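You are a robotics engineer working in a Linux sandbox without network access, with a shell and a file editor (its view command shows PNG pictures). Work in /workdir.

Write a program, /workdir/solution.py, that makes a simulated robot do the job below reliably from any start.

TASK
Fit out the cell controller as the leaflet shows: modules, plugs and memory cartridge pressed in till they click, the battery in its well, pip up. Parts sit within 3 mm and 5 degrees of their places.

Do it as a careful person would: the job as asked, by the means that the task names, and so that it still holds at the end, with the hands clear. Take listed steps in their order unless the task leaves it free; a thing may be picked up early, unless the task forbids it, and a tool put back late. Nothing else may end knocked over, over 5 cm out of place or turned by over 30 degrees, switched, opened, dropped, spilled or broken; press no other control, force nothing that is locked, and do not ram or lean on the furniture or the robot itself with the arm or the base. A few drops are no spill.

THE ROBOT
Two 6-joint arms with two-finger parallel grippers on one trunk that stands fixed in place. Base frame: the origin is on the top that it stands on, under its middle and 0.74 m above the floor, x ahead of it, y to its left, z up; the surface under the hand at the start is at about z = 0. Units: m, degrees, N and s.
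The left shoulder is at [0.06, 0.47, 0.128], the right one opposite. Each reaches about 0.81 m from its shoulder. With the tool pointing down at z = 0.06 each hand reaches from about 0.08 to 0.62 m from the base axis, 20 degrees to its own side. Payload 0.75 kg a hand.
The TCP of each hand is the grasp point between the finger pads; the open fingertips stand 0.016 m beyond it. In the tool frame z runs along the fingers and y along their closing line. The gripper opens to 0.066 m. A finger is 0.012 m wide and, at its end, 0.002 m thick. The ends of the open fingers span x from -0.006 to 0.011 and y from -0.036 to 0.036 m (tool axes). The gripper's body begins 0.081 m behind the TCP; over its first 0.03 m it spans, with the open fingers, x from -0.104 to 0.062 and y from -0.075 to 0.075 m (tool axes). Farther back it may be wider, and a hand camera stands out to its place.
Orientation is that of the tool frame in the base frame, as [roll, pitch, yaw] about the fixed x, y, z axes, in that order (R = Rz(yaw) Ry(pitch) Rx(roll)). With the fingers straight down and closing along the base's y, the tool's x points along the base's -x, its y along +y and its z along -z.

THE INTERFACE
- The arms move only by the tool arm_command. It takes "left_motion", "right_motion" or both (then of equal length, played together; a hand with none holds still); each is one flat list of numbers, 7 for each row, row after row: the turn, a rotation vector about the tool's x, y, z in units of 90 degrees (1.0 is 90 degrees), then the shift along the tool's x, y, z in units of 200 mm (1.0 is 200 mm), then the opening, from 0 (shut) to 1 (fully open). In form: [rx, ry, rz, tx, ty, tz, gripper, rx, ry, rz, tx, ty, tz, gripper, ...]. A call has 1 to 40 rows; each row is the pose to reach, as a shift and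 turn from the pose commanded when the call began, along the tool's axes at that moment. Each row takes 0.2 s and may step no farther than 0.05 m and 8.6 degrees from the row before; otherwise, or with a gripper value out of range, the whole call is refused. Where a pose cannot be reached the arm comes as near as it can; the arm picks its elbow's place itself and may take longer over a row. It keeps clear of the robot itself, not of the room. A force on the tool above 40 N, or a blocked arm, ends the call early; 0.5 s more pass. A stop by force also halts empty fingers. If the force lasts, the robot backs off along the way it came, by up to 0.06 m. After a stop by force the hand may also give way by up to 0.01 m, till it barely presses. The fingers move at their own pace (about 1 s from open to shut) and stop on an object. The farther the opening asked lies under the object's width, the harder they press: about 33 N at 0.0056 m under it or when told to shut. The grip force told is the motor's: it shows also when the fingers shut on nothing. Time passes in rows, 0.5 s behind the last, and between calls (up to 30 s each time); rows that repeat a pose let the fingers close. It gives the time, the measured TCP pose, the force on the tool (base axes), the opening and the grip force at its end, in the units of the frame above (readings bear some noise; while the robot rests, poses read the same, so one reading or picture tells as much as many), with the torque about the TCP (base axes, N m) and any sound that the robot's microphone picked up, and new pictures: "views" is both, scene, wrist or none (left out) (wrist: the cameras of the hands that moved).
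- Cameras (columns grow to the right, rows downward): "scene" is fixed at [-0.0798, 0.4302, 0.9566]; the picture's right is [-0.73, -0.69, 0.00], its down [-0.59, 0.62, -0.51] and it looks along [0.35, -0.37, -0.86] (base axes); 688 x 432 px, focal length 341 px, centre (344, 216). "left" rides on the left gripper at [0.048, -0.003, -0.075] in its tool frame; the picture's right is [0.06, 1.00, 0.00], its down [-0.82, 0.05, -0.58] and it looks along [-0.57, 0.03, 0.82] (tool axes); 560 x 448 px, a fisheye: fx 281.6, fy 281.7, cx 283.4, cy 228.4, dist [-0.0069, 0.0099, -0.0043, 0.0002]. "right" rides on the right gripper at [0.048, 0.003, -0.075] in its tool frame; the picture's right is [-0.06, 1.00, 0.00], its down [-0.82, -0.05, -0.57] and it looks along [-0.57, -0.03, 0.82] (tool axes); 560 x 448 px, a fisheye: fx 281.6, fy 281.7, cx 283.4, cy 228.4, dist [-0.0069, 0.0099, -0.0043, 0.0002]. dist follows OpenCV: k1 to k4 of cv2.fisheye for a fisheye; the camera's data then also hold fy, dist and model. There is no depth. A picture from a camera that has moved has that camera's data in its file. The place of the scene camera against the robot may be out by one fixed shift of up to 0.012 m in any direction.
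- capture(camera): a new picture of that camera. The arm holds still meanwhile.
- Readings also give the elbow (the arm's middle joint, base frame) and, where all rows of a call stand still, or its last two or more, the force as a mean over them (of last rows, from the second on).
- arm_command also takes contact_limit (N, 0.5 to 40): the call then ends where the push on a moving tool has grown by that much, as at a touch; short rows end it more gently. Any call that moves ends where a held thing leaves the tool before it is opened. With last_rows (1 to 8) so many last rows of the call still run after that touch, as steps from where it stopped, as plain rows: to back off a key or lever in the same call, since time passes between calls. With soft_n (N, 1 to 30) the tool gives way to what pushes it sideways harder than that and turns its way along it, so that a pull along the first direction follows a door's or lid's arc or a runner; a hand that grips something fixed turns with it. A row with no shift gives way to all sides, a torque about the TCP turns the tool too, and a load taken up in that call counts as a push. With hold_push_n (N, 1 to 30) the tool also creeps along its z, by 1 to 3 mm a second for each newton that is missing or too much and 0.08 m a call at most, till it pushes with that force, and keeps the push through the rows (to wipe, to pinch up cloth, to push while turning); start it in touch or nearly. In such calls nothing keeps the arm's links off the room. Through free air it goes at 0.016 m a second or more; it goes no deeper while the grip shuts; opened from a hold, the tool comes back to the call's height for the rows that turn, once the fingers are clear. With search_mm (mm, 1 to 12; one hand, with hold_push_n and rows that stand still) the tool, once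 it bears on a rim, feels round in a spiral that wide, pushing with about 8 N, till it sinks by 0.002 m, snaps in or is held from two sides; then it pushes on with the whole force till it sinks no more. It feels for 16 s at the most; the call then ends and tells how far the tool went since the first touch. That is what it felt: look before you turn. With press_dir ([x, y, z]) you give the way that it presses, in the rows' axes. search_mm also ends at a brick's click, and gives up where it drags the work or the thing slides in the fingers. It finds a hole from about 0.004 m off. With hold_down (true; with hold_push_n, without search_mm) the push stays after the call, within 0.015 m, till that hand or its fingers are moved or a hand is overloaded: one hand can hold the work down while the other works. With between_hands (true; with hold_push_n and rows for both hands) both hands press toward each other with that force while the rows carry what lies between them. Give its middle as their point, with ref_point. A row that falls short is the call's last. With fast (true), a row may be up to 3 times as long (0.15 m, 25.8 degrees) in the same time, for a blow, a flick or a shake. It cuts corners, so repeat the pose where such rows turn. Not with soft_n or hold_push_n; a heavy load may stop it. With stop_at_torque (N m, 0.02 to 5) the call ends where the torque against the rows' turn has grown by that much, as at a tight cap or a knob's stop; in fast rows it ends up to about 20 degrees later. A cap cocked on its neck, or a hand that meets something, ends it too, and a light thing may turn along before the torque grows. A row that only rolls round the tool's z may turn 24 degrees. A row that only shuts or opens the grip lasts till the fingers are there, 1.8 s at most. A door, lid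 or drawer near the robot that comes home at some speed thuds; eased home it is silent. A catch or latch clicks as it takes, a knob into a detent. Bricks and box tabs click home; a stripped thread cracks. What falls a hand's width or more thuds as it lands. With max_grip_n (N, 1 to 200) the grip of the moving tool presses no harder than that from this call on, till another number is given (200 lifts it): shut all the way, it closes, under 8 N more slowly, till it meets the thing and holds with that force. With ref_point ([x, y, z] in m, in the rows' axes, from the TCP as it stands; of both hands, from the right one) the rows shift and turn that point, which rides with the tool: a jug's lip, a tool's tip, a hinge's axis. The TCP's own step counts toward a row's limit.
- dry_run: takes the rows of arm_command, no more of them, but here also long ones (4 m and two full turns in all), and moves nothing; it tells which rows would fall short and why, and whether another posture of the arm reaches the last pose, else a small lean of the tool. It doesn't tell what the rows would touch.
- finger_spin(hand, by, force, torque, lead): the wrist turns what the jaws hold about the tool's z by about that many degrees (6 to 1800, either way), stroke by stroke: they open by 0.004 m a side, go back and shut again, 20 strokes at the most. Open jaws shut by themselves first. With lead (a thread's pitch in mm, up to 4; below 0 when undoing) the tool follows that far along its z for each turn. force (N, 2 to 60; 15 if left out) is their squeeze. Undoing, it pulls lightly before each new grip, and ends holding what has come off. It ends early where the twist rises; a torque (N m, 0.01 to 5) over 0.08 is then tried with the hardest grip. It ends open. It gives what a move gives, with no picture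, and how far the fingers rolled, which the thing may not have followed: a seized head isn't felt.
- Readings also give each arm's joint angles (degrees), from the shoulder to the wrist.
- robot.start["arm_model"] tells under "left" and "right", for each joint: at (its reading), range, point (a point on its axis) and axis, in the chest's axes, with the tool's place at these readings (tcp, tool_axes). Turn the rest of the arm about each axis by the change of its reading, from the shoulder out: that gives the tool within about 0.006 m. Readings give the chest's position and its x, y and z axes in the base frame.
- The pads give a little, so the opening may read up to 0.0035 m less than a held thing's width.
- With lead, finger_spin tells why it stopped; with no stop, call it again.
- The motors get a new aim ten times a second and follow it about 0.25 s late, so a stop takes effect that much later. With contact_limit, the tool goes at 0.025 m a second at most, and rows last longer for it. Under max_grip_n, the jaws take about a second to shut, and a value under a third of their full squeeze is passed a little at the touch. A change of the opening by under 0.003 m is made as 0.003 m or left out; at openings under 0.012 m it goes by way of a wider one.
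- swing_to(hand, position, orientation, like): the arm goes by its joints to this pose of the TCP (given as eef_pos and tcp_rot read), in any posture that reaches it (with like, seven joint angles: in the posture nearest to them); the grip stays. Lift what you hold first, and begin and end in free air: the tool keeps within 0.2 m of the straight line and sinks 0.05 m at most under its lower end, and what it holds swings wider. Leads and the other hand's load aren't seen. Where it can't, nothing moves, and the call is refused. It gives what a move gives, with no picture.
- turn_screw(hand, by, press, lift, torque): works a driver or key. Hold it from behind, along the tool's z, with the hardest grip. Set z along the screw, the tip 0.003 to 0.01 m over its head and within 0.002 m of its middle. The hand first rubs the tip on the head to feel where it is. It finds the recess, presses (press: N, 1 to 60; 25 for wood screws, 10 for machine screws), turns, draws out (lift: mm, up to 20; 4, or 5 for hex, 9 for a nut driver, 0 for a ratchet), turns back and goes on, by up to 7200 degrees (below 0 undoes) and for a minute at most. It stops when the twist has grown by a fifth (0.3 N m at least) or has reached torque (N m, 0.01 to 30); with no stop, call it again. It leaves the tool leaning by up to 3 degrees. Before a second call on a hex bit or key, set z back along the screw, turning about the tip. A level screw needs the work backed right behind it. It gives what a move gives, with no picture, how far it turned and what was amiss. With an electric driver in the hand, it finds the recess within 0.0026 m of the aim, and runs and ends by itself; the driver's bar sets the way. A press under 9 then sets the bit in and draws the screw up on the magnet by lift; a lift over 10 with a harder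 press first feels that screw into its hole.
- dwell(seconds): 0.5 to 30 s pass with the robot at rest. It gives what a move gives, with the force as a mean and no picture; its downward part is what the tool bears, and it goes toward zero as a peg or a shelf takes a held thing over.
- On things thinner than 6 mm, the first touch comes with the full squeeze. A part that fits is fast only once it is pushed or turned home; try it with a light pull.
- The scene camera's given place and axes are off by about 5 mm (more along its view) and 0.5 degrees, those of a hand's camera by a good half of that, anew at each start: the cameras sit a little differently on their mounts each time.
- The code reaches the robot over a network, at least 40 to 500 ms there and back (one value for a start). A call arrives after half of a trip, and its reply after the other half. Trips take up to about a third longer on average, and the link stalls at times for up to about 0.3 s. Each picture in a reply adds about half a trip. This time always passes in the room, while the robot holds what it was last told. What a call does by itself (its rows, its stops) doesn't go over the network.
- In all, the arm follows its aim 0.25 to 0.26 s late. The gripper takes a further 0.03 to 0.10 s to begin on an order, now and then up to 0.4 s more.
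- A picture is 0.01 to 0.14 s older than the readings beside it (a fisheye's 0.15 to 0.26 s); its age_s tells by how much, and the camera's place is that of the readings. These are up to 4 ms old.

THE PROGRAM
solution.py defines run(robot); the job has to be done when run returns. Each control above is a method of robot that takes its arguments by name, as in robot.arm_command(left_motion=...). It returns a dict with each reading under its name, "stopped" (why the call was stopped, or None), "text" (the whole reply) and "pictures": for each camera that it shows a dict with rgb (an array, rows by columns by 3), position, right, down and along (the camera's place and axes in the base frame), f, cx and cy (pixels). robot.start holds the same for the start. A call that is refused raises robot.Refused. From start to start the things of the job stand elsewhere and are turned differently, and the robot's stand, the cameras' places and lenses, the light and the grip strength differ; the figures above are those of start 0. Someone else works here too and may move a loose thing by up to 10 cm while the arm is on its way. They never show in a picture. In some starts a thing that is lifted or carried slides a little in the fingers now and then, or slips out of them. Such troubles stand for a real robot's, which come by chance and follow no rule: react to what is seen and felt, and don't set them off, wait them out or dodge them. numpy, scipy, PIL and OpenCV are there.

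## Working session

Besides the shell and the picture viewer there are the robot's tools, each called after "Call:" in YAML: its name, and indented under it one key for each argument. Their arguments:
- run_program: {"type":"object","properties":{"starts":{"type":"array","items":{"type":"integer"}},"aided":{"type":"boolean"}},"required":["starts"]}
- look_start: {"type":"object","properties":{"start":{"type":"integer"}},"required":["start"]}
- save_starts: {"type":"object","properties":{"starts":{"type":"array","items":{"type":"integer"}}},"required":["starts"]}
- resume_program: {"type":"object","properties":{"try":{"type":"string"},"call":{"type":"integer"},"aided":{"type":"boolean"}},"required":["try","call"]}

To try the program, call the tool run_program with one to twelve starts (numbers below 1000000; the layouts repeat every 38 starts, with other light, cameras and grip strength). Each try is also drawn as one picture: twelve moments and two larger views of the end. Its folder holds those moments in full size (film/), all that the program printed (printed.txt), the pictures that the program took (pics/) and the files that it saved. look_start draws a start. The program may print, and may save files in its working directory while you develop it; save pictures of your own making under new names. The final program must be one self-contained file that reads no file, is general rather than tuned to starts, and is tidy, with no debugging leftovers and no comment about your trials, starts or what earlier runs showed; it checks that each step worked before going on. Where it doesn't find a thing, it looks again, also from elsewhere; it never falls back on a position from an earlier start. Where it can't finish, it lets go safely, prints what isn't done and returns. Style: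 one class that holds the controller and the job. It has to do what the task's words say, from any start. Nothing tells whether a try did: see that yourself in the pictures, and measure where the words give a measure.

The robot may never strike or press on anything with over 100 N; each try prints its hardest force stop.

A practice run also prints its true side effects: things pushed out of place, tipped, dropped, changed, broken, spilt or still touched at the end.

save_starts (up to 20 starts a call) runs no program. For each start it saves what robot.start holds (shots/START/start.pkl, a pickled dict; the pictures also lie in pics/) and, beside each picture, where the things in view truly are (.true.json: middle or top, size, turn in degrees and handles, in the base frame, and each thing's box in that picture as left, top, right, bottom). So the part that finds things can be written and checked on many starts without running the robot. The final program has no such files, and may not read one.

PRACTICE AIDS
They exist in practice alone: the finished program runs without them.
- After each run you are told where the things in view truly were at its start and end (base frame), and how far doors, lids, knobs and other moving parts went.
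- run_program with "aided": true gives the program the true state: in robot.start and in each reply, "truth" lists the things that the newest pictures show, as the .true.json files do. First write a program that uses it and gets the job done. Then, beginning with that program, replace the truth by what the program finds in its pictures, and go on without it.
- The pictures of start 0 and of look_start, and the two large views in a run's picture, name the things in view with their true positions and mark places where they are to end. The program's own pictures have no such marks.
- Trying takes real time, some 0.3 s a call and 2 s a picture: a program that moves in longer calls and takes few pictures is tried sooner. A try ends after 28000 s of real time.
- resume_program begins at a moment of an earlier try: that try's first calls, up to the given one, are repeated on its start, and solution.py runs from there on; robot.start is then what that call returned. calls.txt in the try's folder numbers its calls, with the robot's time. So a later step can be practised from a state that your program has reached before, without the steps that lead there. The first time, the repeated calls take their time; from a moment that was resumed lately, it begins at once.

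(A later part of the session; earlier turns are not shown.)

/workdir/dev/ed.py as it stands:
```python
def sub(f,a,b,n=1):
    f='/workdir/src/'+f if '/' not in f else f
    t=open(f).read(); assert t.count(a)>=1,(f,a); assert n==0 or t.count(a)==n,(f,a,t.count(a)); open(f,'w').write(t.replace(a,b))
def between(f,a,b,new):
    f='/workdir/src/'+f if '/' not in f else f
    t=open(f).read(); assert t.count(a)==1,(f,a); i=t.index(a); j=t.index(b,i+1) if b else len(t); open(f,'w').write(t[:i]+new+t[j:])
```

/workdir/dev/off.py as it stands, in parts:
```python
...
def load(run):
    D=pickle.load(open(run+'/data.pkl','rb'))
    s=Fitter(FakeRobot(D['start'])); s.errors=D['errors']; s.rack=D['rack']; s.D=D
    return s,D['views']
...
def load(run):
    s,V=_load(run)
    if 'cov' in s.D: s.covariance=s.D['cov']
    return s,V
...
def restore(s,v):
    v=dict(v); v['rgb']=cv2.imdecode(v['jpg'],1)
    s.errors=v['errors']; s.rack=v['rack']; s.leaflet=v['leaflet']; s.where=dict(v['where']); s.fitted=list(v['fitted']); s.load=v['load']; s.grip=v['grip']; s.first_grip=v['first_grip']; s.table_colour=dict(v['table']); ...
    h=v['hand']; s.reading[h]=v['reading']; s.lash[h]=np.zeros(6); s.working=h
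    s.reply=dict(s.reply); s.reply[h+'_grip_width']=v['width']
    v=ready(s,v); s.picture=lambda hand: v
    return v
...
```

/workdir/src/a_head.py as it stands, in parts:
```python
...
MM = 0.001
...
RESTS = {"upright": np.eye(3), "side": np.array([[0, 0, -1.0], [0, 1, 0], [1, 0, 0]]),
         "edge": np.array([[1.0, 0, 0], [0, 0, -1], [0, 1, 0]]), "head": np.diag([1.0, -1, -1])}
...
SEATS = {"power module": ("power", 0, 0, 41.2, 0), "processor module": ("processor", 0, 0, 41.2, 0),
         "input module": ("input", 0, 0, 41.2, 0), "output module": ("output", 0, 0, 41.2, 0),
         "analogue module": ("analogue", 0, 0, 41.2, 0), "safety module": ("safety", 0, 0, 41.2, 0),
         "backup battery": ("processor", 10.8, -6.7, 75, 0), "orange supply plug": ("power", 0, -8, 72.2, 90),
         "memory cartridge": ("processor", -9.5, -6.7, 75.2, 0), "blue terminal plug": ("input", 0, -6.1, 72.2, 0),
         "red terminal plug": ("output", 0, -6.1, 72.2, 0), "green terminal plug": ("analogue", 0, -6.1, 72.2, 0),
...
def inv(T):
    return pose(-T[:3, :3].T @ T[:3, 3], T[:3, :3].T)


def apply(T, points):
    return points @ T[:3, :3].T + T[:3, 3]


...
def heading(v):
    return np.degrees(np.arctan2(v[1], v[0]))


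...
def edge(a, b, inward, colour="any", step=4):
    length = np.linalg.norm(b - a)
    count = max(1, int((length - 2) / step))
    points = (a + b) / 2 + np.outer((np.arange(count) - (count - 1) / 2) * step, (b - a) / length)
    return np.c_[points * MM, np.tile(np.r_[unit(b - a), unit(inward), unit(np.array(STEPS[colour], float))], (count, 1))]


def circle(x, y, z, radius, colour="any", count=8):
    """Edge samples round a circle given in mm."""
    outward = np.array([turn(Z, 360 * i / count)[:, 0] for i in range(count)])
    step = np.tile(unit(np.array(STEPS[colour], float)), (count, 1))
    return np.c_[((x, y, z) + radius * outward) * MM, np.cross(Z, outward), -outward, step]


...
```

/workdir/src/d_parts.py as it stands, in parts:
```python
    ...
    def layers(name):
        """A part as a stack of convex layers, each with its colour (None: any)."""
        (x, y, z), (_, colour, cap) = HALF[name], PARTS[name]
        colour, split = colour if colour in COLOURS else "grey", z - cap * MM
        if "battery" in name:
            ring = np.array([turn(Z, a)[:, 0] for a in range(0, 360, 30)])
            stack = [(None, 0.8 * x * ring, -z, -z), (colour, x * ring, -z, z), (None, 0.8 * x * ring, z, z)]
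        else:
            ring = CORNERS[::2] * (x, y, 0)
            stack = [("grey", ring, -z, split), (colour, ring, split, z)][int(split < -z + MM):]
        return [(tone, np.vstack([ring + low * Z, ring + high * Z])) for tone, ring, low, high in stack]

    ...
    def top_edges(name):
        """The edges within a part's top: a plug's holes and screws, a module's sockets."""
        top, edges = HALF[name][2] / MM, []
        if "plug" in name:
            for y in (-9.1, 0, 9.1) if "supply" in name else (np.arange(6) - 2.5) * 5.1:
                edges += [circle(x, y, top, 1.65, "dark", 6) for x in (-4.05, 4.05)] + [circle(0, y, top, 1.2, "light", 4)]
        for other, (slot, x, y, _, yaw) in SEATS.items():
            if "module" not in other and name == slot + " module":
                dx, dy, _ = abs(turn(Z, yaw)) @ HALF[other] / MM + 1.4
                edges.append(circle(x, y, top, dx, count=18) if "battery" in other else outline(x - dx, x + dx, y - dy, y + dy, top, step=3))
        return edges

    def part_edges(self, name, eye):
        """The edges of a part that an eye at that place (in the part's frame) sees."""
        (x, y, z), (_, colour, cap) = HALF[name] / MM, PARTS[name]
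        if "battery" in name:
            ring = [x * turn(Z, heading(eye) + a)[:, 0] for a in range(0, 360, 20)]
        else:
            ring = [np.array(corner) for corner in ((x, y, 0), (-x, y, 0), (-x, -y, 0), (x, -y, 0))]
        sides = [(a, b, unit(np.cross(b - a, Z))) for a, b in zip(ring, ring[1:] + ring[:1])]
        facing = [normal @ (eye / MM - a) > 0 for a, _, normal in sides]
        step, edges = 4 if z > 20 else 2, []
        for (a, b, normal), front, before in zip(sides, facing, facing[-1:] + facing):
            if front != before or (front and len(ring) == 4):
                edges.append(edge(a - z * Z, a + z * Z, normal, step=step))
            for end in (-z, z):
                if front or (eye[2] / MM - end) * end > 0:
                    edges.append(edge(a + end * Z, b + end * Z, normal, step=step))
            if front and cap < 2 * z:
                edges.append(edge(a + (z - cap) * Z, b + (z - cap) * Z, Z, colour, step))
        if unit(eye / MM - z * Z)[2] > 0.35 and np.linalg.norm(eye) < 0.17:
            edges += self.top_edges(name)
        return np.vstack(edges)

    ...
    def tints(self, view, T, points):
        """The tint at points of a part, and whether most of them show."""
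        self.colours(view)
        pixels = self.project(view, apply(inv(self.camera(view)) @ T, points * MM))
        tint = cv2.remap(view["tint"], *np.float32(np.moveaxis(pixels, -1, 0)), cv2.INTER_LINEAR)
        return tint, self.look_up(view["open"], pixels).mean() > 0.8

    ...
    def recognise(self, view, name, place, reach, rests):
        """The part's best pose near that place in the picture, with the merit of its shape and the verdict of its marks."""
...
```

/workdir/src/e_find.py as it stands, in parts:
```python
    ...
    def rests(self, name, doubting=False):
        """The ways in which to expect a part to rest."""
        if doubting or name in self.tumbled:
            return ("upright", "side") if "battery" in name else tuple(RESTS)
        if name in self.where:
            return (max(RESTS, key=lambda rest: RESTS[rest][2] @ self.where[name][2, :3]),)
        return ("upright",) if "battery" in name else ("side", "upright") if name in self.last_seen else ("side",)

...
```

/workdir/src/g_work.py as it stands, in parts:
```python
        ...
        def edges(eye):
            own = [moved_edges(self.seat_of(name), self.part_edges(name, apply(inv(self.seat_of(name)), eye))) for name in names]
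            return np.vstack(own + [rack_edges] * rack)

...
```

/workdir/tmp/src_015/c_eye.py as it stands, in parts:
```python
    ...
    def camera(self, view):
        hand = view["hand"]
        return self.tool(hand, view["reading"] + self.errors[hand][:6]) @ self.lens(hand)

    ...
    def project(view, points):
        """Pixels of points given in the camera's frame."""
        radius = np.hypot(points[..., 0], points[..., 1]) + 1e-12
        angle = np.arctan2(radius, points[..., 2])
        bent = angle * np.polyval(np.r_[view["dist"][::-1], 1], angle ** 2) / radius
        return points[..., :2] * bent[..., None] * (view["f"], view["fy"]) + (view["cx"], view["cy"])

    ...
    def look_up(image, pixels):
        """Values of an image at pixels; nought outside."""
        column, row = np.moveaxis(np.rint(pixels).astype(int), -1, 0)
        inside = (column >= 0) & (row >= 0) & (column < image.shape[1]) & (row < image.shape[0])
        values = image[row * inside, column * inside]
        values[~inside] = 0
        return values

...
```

View /workdir/tmp/m.png

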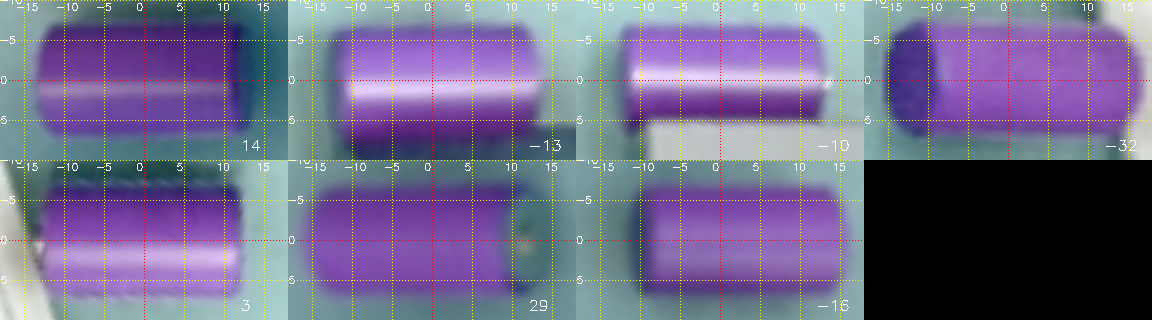

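```bash
cd /workdir && python3 - <<'E'
exec(open('/workdir/dev/ed.py').read())
sub('d_parts.py','''        if "battery" in name:
            return 1.0
''','''        if "battery" in name:
            tint, shown = self.tints(view, T, circle(0, 0, np.sign(eye[2]) * 12, 3, count=12)[None, :, :3] / MM)
            return np.sign(eye[2]) * np.clip((0.12 - np.median(tint[..., 1])) / 0.04, -2, 2) * np.clip(4 * facing[2], 0, 1) * shown
''')
sub('d_parts.py','''        if "battery" in name:
            ring = [x * turn''','''        top = z - ("battery" in name)  # the pip stands above the rim
        if "battery" in name:
            ring = [x * turn''')
sub('d_parts.py','edges.append(edge(a - z * Z, a + z * Z, normal, step=step))','edges.append(edge(a - z * Z, a + top * Z, normal, step=step))')
sub('d_parts.py','for end in (-z, z):','for end in (-z, top):')
sub('d_parts.py','''        for other, (slot, x, y, _, yaw) in SEATS.items():''','''        if "battery" in name:
            edges.append(circle(0, 0, top - 0.8, 5.6, count=14))
        for other, (slot, x, y, _, yaw) in SEATS.items():''')
sub('e_find.py','''            return ("upright", "side") if "battery" in name else tuple(RESTS)''','''            return ("upright", "side", "head") if "battery" in name else tuple(RESTS)''')
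sub('e_find.py','''            return (max(RESTS, key=lambda rest: RESTS[rest][2] @ self.where[name][2, :3]),)''','''            return (max(RESTS, key=lambda rest: RESTS[rest][2] @ self.where[name][2, :3] * (1 if "upright" == rest or rest == "head" else np.sign(RESTS[rest][2] @ self.where[name][2, :3]))),)''')
sub('e_find.py','''            return (max(RESTS, key=lambda rest: RESTS[rest][2] @ self.where[name][2, :3] * (1 if "upright" == rest or rest == "head" else np.sign(RESTS[rest][2] @ self.where[name][2, :3]))),)''',
'''            up = self.where[name][2, :3]
            return (max(RESTS, key=lambda rest: RESTS[rest][2] @ (abs(up[0]), abs(up[1]), up[2])),)''')
E
cat > dev/x7.py <<'E'
import sys; sys.argv=sys.argv[:1]
exec(open('dev/x1.py').read())
name='backup battery'
for run in ('021_start59','021_start42','021_start73','021_start91','021_start41','021_start54','015_start1','015_start5'):
    s,V=load('runs/'+run); print(run[4:],end=': ')
    for v0 in V:
        t=v0['truth'].get(name)
        if not t or v0['load']==name: continue
        v=restore(s,v0); L=apply(inv(s.camera(v)),np.array(t['centre']))
        if np.linalg.norm(L)>0.23 or not s.look_up(v['open'],s.project(v,L)[None])[0] or t['centre'][2]>0.03: continue
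        T,merit,verdict=s.recognise(v,name,np.array(t['centre']),0.015,('upright','side','head'))
        if T is None: print('none',end=' | '); continue
        eye=apply(inv(T),s.camera(v)[:3,3]); b=np.median(s.tints(v,T,circle(0,0,np.sign(eye[2])*12,3,count=12)[None,:,:3]/MM)[0][...,1])
        print('%d/%d %.2f v%.1f b%.2f'%(t['tilt'],np.degrees(np.arccos(T[2,2])),merit,verdict,b),'h%d'%heading(T[:3,2]) if t['tilt']==90 else '',end='| ')
    print()
E
python3 dev/x7.py
```

```text
start59: 0/0 1.58 v1.3 b0.07 | 0/0 1.12 v2.0 b-0.03 | none | 0/0 1.61 v-0.0 b0.12 | /workdir/dev/x7.py:14: RuntimeWarning: invalid value encountered in arccos
  print('%d/%d %.2f v%.1f b%.2f'%(t['tilt'],np.degrees(np.arccos(T[2,2])),merit,verdict,b),'h%d'%heading(T[:3,2]) if t['tilt']==90 else '',end='| ')
Traceback (most recent call last):
  File "/workdir/dev/x7.py", line 14, in <module>
    print('%d/%d %.2f v%.1f b%.2f'%(t['tilt'],np.degrees(np.arccos(T[2,2])),merit,verdict,b),'h%d'%heading(T[:3,2]) if t['tilt']==90 else '',end='| ')
          ~~~~~~~~~~~~~~~~~~~~~~~~^~~~~~~~~~~~~~~~~~~~~~~~~~~~~~~~~~~~~~~~~~~~~~~~~~~~~~~~~~
ValueError: cannot convert float NaN to integer
```

```bash
cd /workdir && sed -i 's/np.degrees(np.arccos(T\[2,2\]))/round(90-90*T[2,2])/' dev/x7.py && python3 dev/x7.py
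```

```text
start59: 0/0 1.58 v1.3 b0.07 | 0/0 1.12 v2.0 b-0.03 | none | 0/0 1.61 v-0.0 b0.12 | 0/0 1.64 v0.1 b0.12 | 90/90 1.59 v1.3 b0.39 h-73| 90/90 1.46 v0.0 b0.47 h105| 90/90 1.44 v0.0 b0.47 h-73| 
start42: 0/0 1.55 v0.0 b-0.00 | 0/0 1.19 v2.0 b-0.04 | 0/0 1.56 v2.0 b-0.03 | 0/0 1.44 v2.0 b-0.06 | 180/180 1.61 v2.0 b0.60 | 180/180 1.36 v2.0 b0.20 | 
start73: 0/0 1.70 v1.7 b0.05 | 0/0 1.70 v1.0 b0.08 | 0/0 1.64 v2.0 b0.02 | 0/0 1.55 v2.0 b-0.01 | 0/0 1.65 v2.0 b0.03 | 0/0 1.67 v2.0 b0.01 | 0/0 1.68 v2.0 b0.04 | 0/0 1.65 v2.0 b-0.03 | 90/90 1.33 v1.3 b0.27 h-131| 90/90 1.34 v0.8 b0.27 h-133| 
start91: 0/0 1.69 v2.0 b0.03 | 0/0 1.43 v2.0 b-0.09 | 90/90 1.54 v2.0 b0.54 h1| 90/90 1.60 v0.0 b0.35 h1| 
start41: 0/0 1.55 v1.6 b0.06 | 0/0 1.52 v1.5 b0.06 | 0/0 1.55 v2.0 b0.02 | 0/0 1.50 v2.0 b-0.02 | 90/90 1.65 v2.0 b0.01 h177| 90/90 1.67 v1.7 b0.26 h175| 
start54: 0/0 1.65 v2.0 b-0.01 | none | 0/0 1.60 v2.0 b-0.03 | 0/0 1.69 v2.0 b-0.03 | 
start1: 0/180 1.65 v-0.0 b0.00 | 0/0 1.67 v1.1 b0.08 | 0/0 1.69 v2.0 b0.02 | 0/0 1.31 v2.0 b0.03 | 0/0 1.70 v1.9 b0.05 | 0/0 1.69 v2.0 b0.03 | 0/0 1.46 v1.3 b0.07 | none | 0/0 1.68 v2.0 b-0.00 | 0/0 1.59 v1.6 b0.05 | 0/0 1.56 v1.0 b0.08 | 
start5: 0/0 1.56 v1.1 b0.07 | 0/0 1.38 v2.0 b-0.03 | 0/0 1.38 v2.0 b-0.06 | 
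```

```bash
cd /workdir && for r in 015_start1 015_start5 015_start8 015_start35; do echo -n "$r: "; grep -B1 'heard: snap' runs/$r/log.txt | grep push | awk '{printf "%s/%s/%s  ", $3, $4, $7}' | tr -d ']'; echo; done; grep -h -B4 'left the tool' runs/01[0-9]*/log.txt runs/02*/log.txt | grep -v TROUBLE | cut -c1-110 | grep -v 'down\|hover' | head -40; grep -h SLID runs/015*/log.txt | cut -c1-100 | awk 'NR%2==0' | head -5
```

```text
015_start1: 24/4.0/21.8  24/4.7/23.2  24/3.8/20.7  20/4.2/18.8  24/4.5/23.4  16/3.6/15.8  24/0.5/20.3  28/0.1/20.5  28/2.7/21.5  28/3.1/24.2  
015_start5: 20/2.8/14.0  24/4.1/20.5  20/3.5/16.9  20/4.0/19.1  20/4.0/16.4  20/4.5/21.0  16/3.5/15.7  24/2.9/25.6  24/2.7/18.1  
015_start8: 24/3.9/22.8  20/4.1/15.6  20/3.4/20.5  20/3.2/20.1  28/4.1/26.5  24/4.5/22.6  
015_start35: 24/3.7/21.7  16/4.5/16.5  
279 PLAN safety module right tilt 35 [ 0.398 -0.196] [ 0.413 -0.147  0.029] 1 False
282 shut 0.051 0.052
283    !! arm_command stopped in row 6 (right hand): the held thing left the tool; the commanded pose is now t
--
84 shut 0.0514 0.052
85 grip 0.25 0.79 SLID [ 2.1  0.  30. ] err [ 3.8 -2.7 -3.1] tilt 90/90
86    !! arm_command stopped in row 5 (left hand): the held thing left the tool; the commanded pose is now the
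521 grip 0.72 0.74 SLID [ 0.1  0.2 12.3] err [ 0.5 -7.4 -2. ] tilt 88/90
194 grip 0.43 0.48 SLID [1.2 0.2 5.6] err [-4.4 -0.4  2.3] tilt 95/90
242 grip 0.43 0.47 SLID [ 2.1  0.4 18.3] err [-0.4  2.1  0.1] tilt 2/2
395 grip 0.54 0.56 SLID [ 0.7  0.1 20.6] err [-2.3  2.5 -2.4] tilt 4/1
416 grip 0.62 0.62 SLID [ 2.   0.1 19.1] err [-1.8  3.3 -0. ] tilt 2/1
```

```bash
cd /workdir && ls && wc -l src/*.py && cat dev/build.sh && cat src/a_head.py src/b_arm.py
```

```text
__pycache__
dev
pics
runs
shots
solution.py
src
start0
tmp
  202 src/a_head.py
  286 src/b_arm.py
  202 src/c_eye.py
  186 src/d_parts.py
  232 src/e_find.py
  171 src/f_plan.py
  285 src/g_work.py
 1564 total
#!/bin/bash
# usage: build.sh [extra files...]  -> traced solution ; build.sh final -> clean solution
cd /workdir
if [ "$1" = final ]; then cat src/*.py | grep -v '#D$' > solution.py; else cat src/*.py dev/trace.py "$@" > solution.py; fi
python3 -m py_compile solution.py && wc -l solution.py
"""Fits out the cell controller: modules, battery, cartridge and plugs, in the leaflet's order."""
import cv2
import numpy as np
from scipy.spatial.transform import Rotation

MM = 0.001
HANDS = ("left", "right")
X, Y, Z = np.eye(3)

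# The arms. Joint angles are in degrees, with the right arm's signs.
SHOULDER = {"left": np.array([0.06, 0.47, 0.128]), "right": np.array([0.06, -0.47, 0.128])}
JOINT_AXES = (2, 1, 1, 0, 1, 0)
LINKS = np.array([(0, 0, 0), (0.05955, 0, 0.3), (0.3, 0, 0), (0, 0, 0), (0, 0, 0), (0.1997, 0, 0)])
FLANGE = np.array([[0, 0, 1.0], [0, 1, 0], [-1, 0, 0]])
DOWN = np.diag([-1.0, 1.0, -1.0])
JOINT_MIN = np.array([-165, -80, 15, -115, 14, -168])
JOINT_MAX = np.array([165, 65, 170, 115, 121, 168])
JOINT_COMFORT = np.array([10, 10, 28, 10, 10, 10])  # degrees from a limit at which a joint is at ease
SOFTNESS = np.array([0.2, 0.153, 0.127, 0.6, 0.3, 0.5])  # degrees per N m
FRICTION = np.array([0.11, 0.12, 0.38, 0.16, 0.2, 0.15])  # degrees of lag, unloaded
BACKLASH = np.array([0.02, 0.04, 0.1, 0.1, 0.09, 0.05])
RUN_UP = np.array([0.15, 0.2, 0.3, 0.3, 0.3, 0.25])  # degrees that take up both
# Spread of what is calibrated for each arm: joint offsets, camera mount, seat of the arm.
ARM_SPREAD = np.array([1.2, 0.7, 0.7, 3, 2, 4] + [2, 2.5, 4, 0.25, 0.25, 0.2] + [1, 1.5, 1, 0.3, 0.3, 0.01])
TWIST_UNIT = np.array([MM] * 3 + [np.pi / 180] * 3)

# The hand, in mm along the tool's axes. A finger's sections: z, x from, x to, y from, y to (beyond its pad).
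FINGER = np.array([(16.5, -3, 6.5, 0, 2.5), (0, -8.5, 9, 0.5, 10), (-20, -15, 15, 2, 19), (-35, -21, 22, 3, 26),
                   (-52, -28, 29, 4, 33), (-80, -35, 28, 5, 33)], float)
# The rest: outline in x and z, half its width in y, and how densely it is sampled.
HAND_BODY = (([(-36, -80), (26, -80), (26, -112), (-36, -112)], 75, 14),
             ([(-36, -105), (-55, -100), (-86, -82), (-113, -122), (-80, -142), (-36, -128)], 23, 12),
             ([(26, -84), (40, -78), (52, -73), (62, -88), (46, -96), (26, -91)], 9, 10),
             ([(-40, -112), (32, -112), (32, -235), (-40, -235)], 38, 26))

# The parts: size in mm when upright, with the longer side along y; colour; height of the coloured cap.
PARTS = {"power module": ((44, 52, 58), "light", 18), "processor module": ((44, 52, 58), "dark", 18),
         "input module": ((26, 52, 58), "blue", 18), "output module": ((26, 52, 58), "red", 18),
         "analogue module": ((26, 52, 58), "green", 18), "safety module": ((26, 52, 58), "yellow", 18),
         "backup battery": ((14, 14, 25), "purple", 25), "orange supply plug": ((14, 30, 20), "orange", 20),
         "memory cartridge": ((12, 22, 26), "white", 26), "blue terminal plug": ((14, 32, 20), "blue", 20),
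         "red terminal plug": ((14, 32, 20), "red", 20), "green terminal plug": ((14, 32, 20), "green", 20),
         "yellow terminal plug": ((14, 32, 20), "yellow", 20)}
HALF = {name: np.array(part[0]) * MM / 2 for name, part in PARTS.items()}
CORNERS = np.array([(x, y, z) for x in (-1, 1) for y in (-1, 1) for z in (-1, 1)], float)

# How a part may rest: the turn from upright.
RESTS = {"upright": np.eye(3), "side": np.array([[0, 0, -1.0], [0, 1, 0], [1, 0, 0]]),
         "edge": np.array([[1.0, 0, 0], [0, 0, -1], [0, 1, 0]]), "head": np.diag([1.0, -1, -1])}

# Colours are told apart by linear scores of a pixel's tint: red less green, blue less green, and green, against the table.
COLOURS = {"table": (0, 0, 0, 0), "grey": (94, 50, -18, -7.7), "blue": (19, 126, 7, -10.5), "red": (117, 52, -25, -19.7),
           "green": (-26, -33, -4, -8.3), "yellow": (44, -23, -15, -11.6), "orange": (104, 15, -28, -20.3),
           "purple": (79, 112, -12, -13.2)}

# The rack, in mm: x along the slots, y from the labels to the back, z up from the table.
SLOTS = {"power": -86.5, "processor": -37.5, "input": 2.5, "output": 33.5, "analogue": 64.5, "safety": 95.5}
SLOT_WIDTHS = (44, 44, 26, 26, 26, 26)
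LABELS = ("light", "dark", "blue", "red", "green", "yellow")
RACK_TOP, RACK_FLOOR, MODULE_TOP = 22.3, 12.2, 70.2
# Where each part belongs: its slot, the place of its middle from that slot's, and its turn.
SEATS = {"power module": ("power", 0, 0, 41.2, 0), "processor module": ("processor", 0, 0, 41.2, 0),
         "input module": ("input", 0, 0, 41.2, 0), "output module": ("output", 0, 0, 41.2, 0),
         "analogue module": ("analogue", 0, 0, 41.2, 0), "safety module": ("safety", 0, 0, 41.2, 0),
         "backup battery": ("processor", 10.8, -6.7, 75, 0), "orange supply plug": ("power", 0, -8, 72.2, 90),
         "memory cartridge": ("processor", -9.5, -6.7, 75.2, 0), "blue terminal plug": ("input", 0, -6.1, 72.2, 0),
         "red terminal plug": ("output", 0, -6.1, 72.2, 0), "green terminal plug": ("analogue", 0, -6.1, 72.2, 0),
         "yellow terminal plug": ("safety", 0, -6.1, 72.2, 0)}
# How far below its top the fingertips take an upright part, in mm.
GRIP_DEPTH = {"module": 26, "battery": 13, "plug": 8.5, "cartridge": 13}
# A part is turned a quarter by taking it with the hand at one of these tilts and setting it down at the other.
TURNING_TILTS = (35, -55)
# The step in red, green and blue on passing into an area of that colour.
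STEPS = {"blue": (-1, 0, 1), "red": (1, -0.5, -0.5), "green": (-0.6, 1, -0.4), "yellow": (0.6, 0.4, -1),
         "light": (1, 1, 1), "dark": (-1, -1, -1), "metal": (1, -0.5, -0.5), "white": (-1, 0, 1), "any": (0, 0, 0)}


def pose(position=(0, 0, 0), axes=np.eye(3)):
    T = np.eye(4)
    T[:3, :3], T[:3, 3] = axes, position
    return T


def inv(T):
    return pose(-T[:3, :3].T @ T[:3, 3], T[:3, :3].T)


def apply(T, points):
    return points @ T[:3, :3].T + T[:3, 3]


def unit(v):
    return v / (np.linalg.norm(v, axis=-1, keepdims=True) + 1e-12)


def turn(axis, degrees):
    return cv2.Rodrigues(np.radians(degrees) * np.asarray(axis, float))[0]


def from_twist(twist):
    return pose(twist[:3], cv2.Rodrigues(np.asarray(twist[3:], float))[0])


def to_twist(T):
    return np.r_[T[:3, 3], Rotation.from_matrix(T[:3, :3]).as_rotvec()]


def adjoint(T):
    A = np.zeros((6, 6))
    A[:3, :3] = A[3:, 3:] = T[:3, :3]
    A[:3, 3:] = np.cross(T[:3, 3], T[:3, :3].T).T
    return A


def spread(sigmas, T=np.eye(4)):
    """Covariance of a twist, from its sigmas in mm and degrees along the axes of T."""
    A = adjoint(T) * (TWIST_UNIT * sigmas)
    return A @ A.T


def heading(v):
    return np.degrees(np.arctan2(v[1], v[0]))


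def chain(q):
    """Joint points, joint axes and tool pose, from the shoulder."""
    point, R, points, axes = np.zeros(3), np.eye(3), [], []
    for axis, angle, link in zip(JOINT_AXES, q - (0, 0, 90, 0, 0, 0), LINKS):
        points.append(point)
        axes.append(R[:, axis])
        R = R @ turn((X, Y, Z)[axis], angle)
        point = point + R @ link
    return np.array(points), np.array(axes), pose(point, R @ FLANGE)


def solve_joints(T):
    """Joint angles for a tool pose given from the shoulder; the arm stretches where that is too far."""
    wrist = T[:3, 3] - LINKS[5, 0] * T[:3, 2]
    out, far = np.hypot(*wrist[:2]), np.linalg.norm(wrist)
    upper, fore = np.linalg.norm(LINKS[1]), LINKS[2, 0]
    lean = np.arctan2(out, wrist[2]) - np.arccos(min(1, (upper ** 2 + far ** 2 - fore ** 2) / (2 * upper * far)))
    shoulder = np.degrees(lean - np.arctan2(LINKS[1, 0], LINKS[1, 2]))
    forearm = np.degrees(np.arctan2(out - upper * np.sin(lean), wrist[2] - upper * np.cos(lean)))
    M = (turn(Z, heading(wrist)) @ turn(Y, forearm - 90)).T @ T[:3, :3] @ FLANGE.T
    wrist_angles = np.arctan2(M[1, 0], -M[2, 0]), np.arccos(np.clip(M[0, 0], -1, 1)), np.arctan2(M[0, 1], M[0, 2])
    return np.r_[heading(wrist), shoulder, forearm - shoulder, np.degrees(wrist_angles)]


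def outline(x0, x1, y0, y1, z, colour="any", step=4):
    """Edge samples round a rectangle given in mm: point, direction, way inward and colour step."""
    corners = np.array([(x0, y0, z), (x1, y0, z), (x1, y1, z), (x0, y1, z)], float)
    return np.vstack([edge(a, b, np.cross(Z, b - a), colour, step) for a, b in zip(corners, np.roll(corners, -1, 0))])


def edge(a, b, inward, colour="any", step=4):
    length = np.linalg.norm(b - a)
    count = max(1, int((length - 2) / step))
    points = (a + b) / 2 + np.outer((np.arange(count) - (count - 1) / 2) * step, (b - a) / length)
    return np.c_[points * MM, np.tile(np.r_[unit(b - a), unit(inward), unit(np.array(STEPS[colour], float))], (count, 1))]


def circle(x, y, z, radius, colour="any", count=8):
    """Edge samples round a circle given in mm."""
    outward = np.array([turn(Z, 360 * i / count)[:, 0] for i in range(count)])
    step = np.tile(unit(np.array(STEPS[colour], float)), (count, 1))
    return np.c_[((x, y, z) + radius * outward) * MM, np.cross(Z, outward), -outward, step]


def box(x0, x1, y0, y1, z0, z1):
    return np.array([(x0, y0, z0), (x1, y1, z1)]) * MM


def moved_edges(T, edges):
    return np.c_[apply(T, edges[:, :3]), edges[:, 3:6] @ T[:3, :3].T, edges[:, 6:9] @ T[:3, :3].T, edges[:, 9:]]


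def swing(start, end):
    """The shortest turn from one direction to another."""
    axis = np.cross(start, end)
    return turn(unit(axis), np.degrees(np.arctan2(np.linalg.norm(axis), start @ end)))


def levelled(axes):
    """The nearest axes of which one is upright."""
    up = axes[:, np.argmax(abs(axes[2]))]
    return swing(up * np.sign(up[2]), Z) @ axes


def resampled(points, step):
    """Points along a polyline, no farther apart than step."""
    points = np.asarray(points, float)
    runs = [np.linspace(a, b, int(np.ceil(np.linalg.norm(b - a) / step)), endpoint=False) for a, b in zip(points, points[1:])]
    return np.vstack(runs + [points[-1:]])


LEAFLET_FACE = pose((0, -0.0965, 0), turn(X, 63))


class Trouble(Exception):
    """A step has not worked."""


class Fitter:
    def __init__(self, robot):
        self.robot = robot
        self.reply = robot.start
        self.random = np.random.default_rng(0)
        self.errors = {h: np.zeros(18) for h in HANDS}
        self.covariance = np.diag(np.r_[ARM_SPREAD, ARM_SPREAD, 100, 100, 20] ** 2)
        self.mount = {h: inv(self.told_pose(h)) @ self.told_camera(robot.start["pictures"][h]) for h in HANDS}
        self.reading = {h: self.told_joints(h) for h in HANDS}
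        self.command = {h: self.reading[h].copy() for h in HANDS}
        self.way = {h: np.zeros(6) for h in HANDS}
        self.lash = {h: np.zeros(6) for h in HANDS}
        self.opening = {h: 1.0 for h in HANDS}
        self.table_colour = {h: np.float32([120, 166, 170]) for h in HANDS}
        self.finger_points, self.body_points = self.hand_model()
        self.adrift = set(HANDS)  # arms whose command is not known
        self.working = "right"  # the arm that is not parked
        self.sightings = []
        self.rack = self.leaflet = None
        self.where = {}  # poses of the parts that stand or lie somewhere
        self.last_seen = {}  # places of the parts that have gone missing
        self.inspected, self.tumbled, self.fitted = set(), set(), []
        self.load = None  # the part in the working hand
        self.grip = self.first_grip = self.origin = None
        self.snapped = False

    # ---------------------------------------------------------------- where the arms are

    def told_pose(self, hand):
        axes = Rotation.from_euler("xyz", self.reply[hand + "_tcp_rot"], degrees=True).as_matrix()
        return pose(self.reply[hand + "_eef_pos"], axes)

    def told_joints(self, hand):
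        return solve_joints(pose(-SHOULDER[hand]) @ self.told_pose(hand))

    @staticmethod
    def told_camera(picture):
        u, _, vt = np.linalg.svd(np.array([picture["right"], picture["down"], picture["along"]]).T)
        return pose(picture["position"], u @ vt)

    def seat(self, hand):
        return pose(SHOULDER[hand]) @ from_twist(self.errors[hand][12:] * TWIST_UNIT)

    def lens(self, hand):
        """The camera in the tool's frame."""
        return self.mount[hand] @ from_twist(self.errors[hand][6:12] * TWIST_UNIT)

    def joints(self, hand):
        """The true joint angles."""
        return self.reading[hand] + self.lash[hand] + self.errors[hand][:6]

    def tool(self, hand, q=None):
        return self.seat(hand) @ chain(self.joints(hand) if q is None else q)[2]

    def joints_for(self, hand, T):
        return solve_joints(inv(self.seat(hand)) @ T)

    def slack(self, hand, q):
        """How far the joints are from their limits: nought at a limit, one or more at ease."""
        read = q - self.errors[hand][:6]
        return (np.minimum(read - JOINT_MIN, JOINT_MAX - read) / JOINT_COMFORT).min()

    # ---------------------------------------------------------------- moving

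    def take(self, reply):
        self.reply = reply
        self.snapped |= any("snap" in line or "click" in line for line in reply["text"].splitlines() if line.startswith("heard"))
        for hand in HANDS:
            now = self.told_joints(hand)
            self.lash[hand] = np.clip(self.lash[hand] - (now - self.reading[hand]), -BACKLASH, BACKLASH)
            self.reading[hand] = now
        return reply

    def order_for(self, hand, q, way, force=np.zeros(3)):
        """The joint command that brings the soft joints to q, moving that way and pressing with that force."""
        points, axes, T = chain(q)
        loads = ((7.8, (points[1] + points[2]) / 2, 2), (7.4, (points[2] + points[4]) / 2, 3),
                 (8.8, T[:3, 3] - 0.11 * T[:3, 2], 6))
        torque = (np.cross(T[:3, 3] - points, -force) * axes).sum(1)
        for weight, centre, carriers in loads:
            torque[:carriers] += (np.cross(centre - points, -weight * Z) * axes).sum(1)[:carriers]
        lag = FRICTION + BACKLASH + np.array([0, 0.09, 0, 0, 0, 0]) * abs(torque)
        return q - self.errors[hand][:6] - SOFTNESS * torque + lag * way

    def rows(self, hand, orders):
        """Joint commands as the rows of a call."""
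        back, rows, turned = inv(chain(self.command[hand])[2]), [], np.zeros(3)
        for order in orders:
            twist = to_twist(back @ chain(order)[2])
            turned = min(twist[3:], twist[3:] - 2 * np.pi * unit(twist[3:]), key=lambda v: np.linalg.norm(v - turned))
            rows += [*turned / (np.pi / 2), *twist[:3] / 0.2, self.opening[hand]]
        return {hand + "_motion": [float(v) for v in rows]}

    def send(self, hand, wanted, views="none", **options):
        """Plays joint commands, in as many rows and calls as they need; tells whether all were played."""
        orders = [self.command[hand]]
        for order in wanted:
            step = to_twist(inv(chain(orders[-1])[2]) @ chain(order)[2])
            count = 1 + int(max(np.linalg.norm(step[:3]) / 0.047, np.linalg.norm(step[3:]) / 0.144))
            orders += list(np.linspace(orders[-1], order, count + 1)[1:])
        for first in range(1, len(orders), 40):
            part = orders[first:first + 40]
            self.take(self.robot.arm_command(views=views if first + 40 >= len(orders) else "none", **self.rows(hand, part), **options))
            self.command[hand] = part[-1]
            if self.reply["stopped"] or "out of reach" in self.reply["text"]:
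                self.command[hand] = self.order_for(hand, self.joints(hand), 0)
                self.adrift.add(hand)
                return False
        return True

    def accepted(self, hand, path):
        """Whether the robot would go along that path to its end."""
        orders = [self.order_for(hand, path[int(i)], 0) for i in np.linspace(0, len(path) - 1, 40)]
        return "fall short" not in self.robot.dry_run(**self.rows(hand, orders))["text"]

    def follow(self, hand, path, speed=1.0, **options):
        """Moves along a dense list of joint angles that begins where the arm is, easing to a halt."""
        poses = [chain(q)[2] for q in path]
        steps = np.array([to_twist(inv(a) @ b) for a, b in zip(poses, poses[1:])])
        cost = np.maximum(np.linalg.norm(steps[:, :3], axis=1) / 0.034, np.linalg.norm(steps[:, 3:], axis=1) / 0.115)
        length = np.r_[0, np.cumsum(cost / speed + 1e-9)]
        marks = np.linspace(0, 1, int(np.ceil(length[-1] + 0.5)) + 1)[1:]
        marks = np.r_[marks[:-1], 1 - 0.5 * marks[0], 1 - 0.15 * marks[0], 1, 1] * length[-1]
        orders, anchor = [], path[0]
        for q in np.array([np.interp(marks, length, column) for column in np.transpose(path)]).T:
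            moved = abs(q - anchor) > 0.06
            self.way[hand] = np.where(moved, np.sign(q - anchor), self.way[hand])
            anchor = np.where(moved, q, anchor)
            orders.append(self.order_for(hand, q, self.way[hand]))
        return self.send(hand, orders, **options)

    def line(self, hand, start, end, count=12):
        twist = to_twist(inv(start) @ end)
        return [self.joints_for(hand, start @ from_twist(twist * s)) for s in np.linspace(0, 1, count + 1)]

    def slide(self, hand, T, speed=0.5, **options):
        self.resume_control(hand)
        return self.follow(hand, self.line(hand, self.tool(hand), T), speed, **options)

    def settle(self, hand, q, way, **options):
        """Comes to q with each joint moving the given way, so that friction and backlash act alike each time."""
        orders = [self.order_for(hand, q - way * RUN_UP, -way)] * 2
        orders += [self.order_for(hand, q - share * way * RUN_UP, way) for share in (1, 0.6, 0.3, 0.1, 0, 0)]
        self.way[hand] = way
        self.require(self.send(hand, orders, **options))

    def set_fingers(self, hand, width):
        self.resume_control(hand)
        self.opening[hand] = float(min(width / 0.066, 1))
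        self.send(hand, [self.command[hand]] * 2)

    def resume_control(self, hand):
        """After a stop, gives the arm an absolute aim where it stands, so that its command is known again."""
        if hand not in self.adrift:
            return
        self.command[hand] = self.order_for(hand, self.joints(hand), 0)
        T = pose(SHOULDER[hand]) @ chain(self.command[hand])[2]
        angles = Rotation.from_matrix(T[:3, :3]).as_euler("xyz", degrees=True)
        self.take(self.robot.swing_to(hand=hand, position=T[:3, 3].tolist(), orientation=angles.tolist()))
        self.way[hand] = np.zeros(6)
        self.adrift.discard(hand)

    # ---------------------------------------------------------------- keeping clear

    @staticmethod
    def hand_model():
        sections = resampled(FINGER, 9)
        finger = [(x, y, z) for z, x0, x1, y0, y1 in sections for y in (y0, y1) for x in np.linspace(x0, x1, 2 + int((x1 - x0) / 14))]
        body = [(x, y, z) for profile, half, step in HAND_BODY for x, z in resampled(profile + profile[:1], step)
                for y in np.linspace(-half, half, 2 + int(2 * half / step))]
        return np.array(finger) * MM, np.array(body) * MM

    def fingers(self, width):
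        one = self.finger_points + width / 2 * Y
        return one, one * (1, -1, 1)

    def obstacles(self, hand, ignore=()):
        """What the hand has to keep clear of, as prisms: inverse poses, half sizes and corner radii."""
        prisms = [(pose(), (0, 0, 0.055), 0.052), (pose(), (0, 0, 0.125), 0.042), (pose(), (0, 0, 1), 0.026)]
        for side in HANDS:
            foot = pose(SHOULDER[side] * (1, 1, 0))
            prisms += [(foot, (0, 0, 0.022), 0.103), (foot, (0, 0, 0.17), 0.066)]
        prisms.append((self.parking(HANDS[hand == "left"]) @ pose((-0.025, 0, -0.11)), (0.09, 0.078, 0.13), 0))
        if self.rack is not None:
            prisms += [(self.rack @ pose((0, -0.004, 0)), (0.116, 0.038, RACK_TOP * MM), 0),
                       (self.rack @ pose((0, -0.0025, 0)), (0.14, 0.053, 0.005), 0),
                       (pose(self.rack[:3, 3] + 0.88 * Y), (2, 0.2, 1), 0), (pose(self.rack[:3, 3] + 0.75 * X), (0.2, 2, 1), 0)]
        if self.leaflet is not None:
            prisms += [(self.leaflet @ LEAFLET_FACE @ pose((0, 0.15, -0.02)), (0.22, 0.16, 0.028), 0),
                       (self.leaflet @ pose((0, 0.01, 0)), (0.22, 0.1, 0.02), 0),
                       (self.leaflet @ pose((0, 0.05, 0.08)), (0.22, 0.06, 0.08), 0)]
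        prisms += [(T, HALF[name], 0) for name, T in self.where.items() if name not in ignore]
        if set(self.missing()) - set(ignore):
            prisms.append((pose(), (1, 1, 0.06), 0))
        return np.array([inv(p[0]) for p in prisms]), np.array([p[1] for p in prisms]), np.array([p[2] for p in prisms])

    def clearance(self, hand, q, obstacles, width=0.066, load=None):
        """How much nearer the arm could come to things, and to the table; load: points of a held part in the tool's frame."""
        points, axes, T = chain(q)
        own, upper = apply(T, np.vstack([*self.fingers(0.066), self.body_points])), unit(points[2])
        to_arm = np.linalg.norm(own - np.outer(np.clip(own @ upper, 0, 0.26), upper), axis=1).min() - 0.04
        to_base = np.hypot(np.maximum(np.hypot(own[:, 0], own[:, 1]) - 0.103, 0), np.maximum(own[:, 2] + 0.05, 0)).min() - MM
        local = np.vstack([*self.fingers(width), self.body_points] + ([] if load is None else [load]))
        margin = np.clip(0.0015 + 0.05 * (0.016 - local[:, 2]), 0.0015, 0.006)
        local = apply(T, local)
        elbow = points[2] - LINKS[1, 0] * np.cross(axes[1], upper)
        cloud = apply(self.seat(hand), np.vstack([local, np.linspace(points[4], points[2], 10), elbow]))
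        margin = np.r_[margin, [0.04] * 10, 0.035]
        places, halves, radii = obstacles
        middle = apply(self.seat(hand) @ T, -0.1 * Z)
        near = np.linalg.norm(np.maximum(abs(places[:, :3, :3] @ middle + places[:, :3, 3]) - halves, 0), axis=1) - radii
        near = (near < 0.21) | (halves[:, 2] > 0.1)
        beyond = np.maximum(abs(places[near, :3, :3] @ cloud.T + places[near, :3, 3:]) - halves[near, :, None], 0)
        across = np.maximum(np.hypot(beyond[:, 0], beyond[:, 1]) - radii[near, None], 0)
        return min((np.hypot(across, beyond[:, 2]) - margin).min(), to_arm, to_base), (cloud[:, 2] - margin).min()

    @staticmethod
    def bulk(name, grip):
        return apply(grip, np.array([(x, y, z) for x in (-1, 0, 1) for y in (-1, -0.5, 0, 0.5, 1) for z in (-1, 0, 1)]) * HALF[name])

    @staticmethod
    def distance(points, obstacles):
        """How far each point is from the nearest obstacle."""
        nearest = np.inf
        for place, half, radius in zip(*obstacles):
            x, y, z = np.moveaxis(np.maximum(abs(apply(place, points)) - half, 0), -1, 0)
            nearest = np.minimum(nearest, np.hypot(np.maximum(np.hypot(x, y) - radius, 0), z))
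        return nearest

    def on_table(self, points, margin=0.0):
        x, y, _ = np.moveaxis(points - self.rack[:3, 3], -1, 0)
        return (points[..., 0] > margin - 0.1) & (x < 0.52 - margin) & (abs(y) < 0.62 - margin)

    def route(self, hand, start, goal, obstacles, width=0.066, load=None):
        """A clear way between two sets of joint angles: direct, or else over the top."""
        ends = [min(self.clearance(hand, q, obstacles, width, load)) for q in (start, goal)]
        poses = self.tool(hand, start), self.tool(hand, goal)
        low, high = JOINT_MIN + self.errors[hand][:6], JOINT_MAX + self.errors[hand][:6]
        scale = np.array([1, 1, 1, 0.6, 0.6, 0.3])
        for room in (0.02, 0.004):
            for rise, pull in ((0, 0), (0.03, 0), (0.07, 0), (0.07, 0.3), (0.14, 0.3), (0.2, 0.6), (0.3, 0.9), (0.3, 0.2)):
                top = min(max(T[2, 3] for T in poses) + rise, 0.36)
                vias = [self.joints_for(hand, pose((pull * (0.26 - T[0, 3]), 0, max(top - T[2, 3], 0))) @ T) for T in poses]
                stops = [start, *np.clip(vias, low, high), goal] if rise else [start, goal]
                path = resampled(stops * scale, 2.0) / scale
                count = np.arange(len(path))
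                wanted = np.minimum(room, np.minimum(ends[0] + room / 10 * count, ends[1] + room / 10 * count[::-1]) - 0.002)
                if all(min(self.clearance(hand, path[i], obstacles, width, load)) > wanted[i] for i in self.random.permutation(count)):
                    return path
        return None

    def travel(self, hand, T, **options):
        self.resume_control(hand)
        path = self.route(hand, self.joints(hand), self.joints_for(hand, T), self.obstacles(hand),
                          max(0.066 * self.opening[hand], self.reply[hand + "_grip_width"]),
                          self.load and self.bulk(self.load, self.grip))
        if path is None:
            raise Trouble("there is no clear way")
        self.require(self.follow(hand, path, **options))

    @staticmethod
    def parking(hand):
        return pose((0.25, SHOULDER[hand][1], 0.25), DOWN)

    def park(self):
        if np.linalg.norm(to_twist(inv(self.tool(self.working)) @ self.parking(self.working)) / TWIST_UNIT) > 12:
            self.travel(self.working, self.parking(self.working))

    def take_turn(self, hand):
        """Parks the other arm."""
        if hand != self.working:
            self.park()
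            self.working = hand
        self.resume_control(hand)

    def widen(self, hand, width):
        """Sets the opening for the next journey; rises first where the fingers have no room for it."""
        if width > self.reply[hand + "_grip_width"] + 0.003 and self.tool(hand)[2, 3] < 0.14:
            if min(self.clearance(hand, self.joints(hand), self.obstacles(hand), width)) < 0.002:
                self.require(self.slide(hand, pose(0.05 * Z) @ self.tool(hand)))
        self.opening[hand] = float(min(width / 0.066, 1))

    def require(self, done):
        if not done:
            raise Trouble(self.reply["stopped"] or "the arm has fallen short")
```

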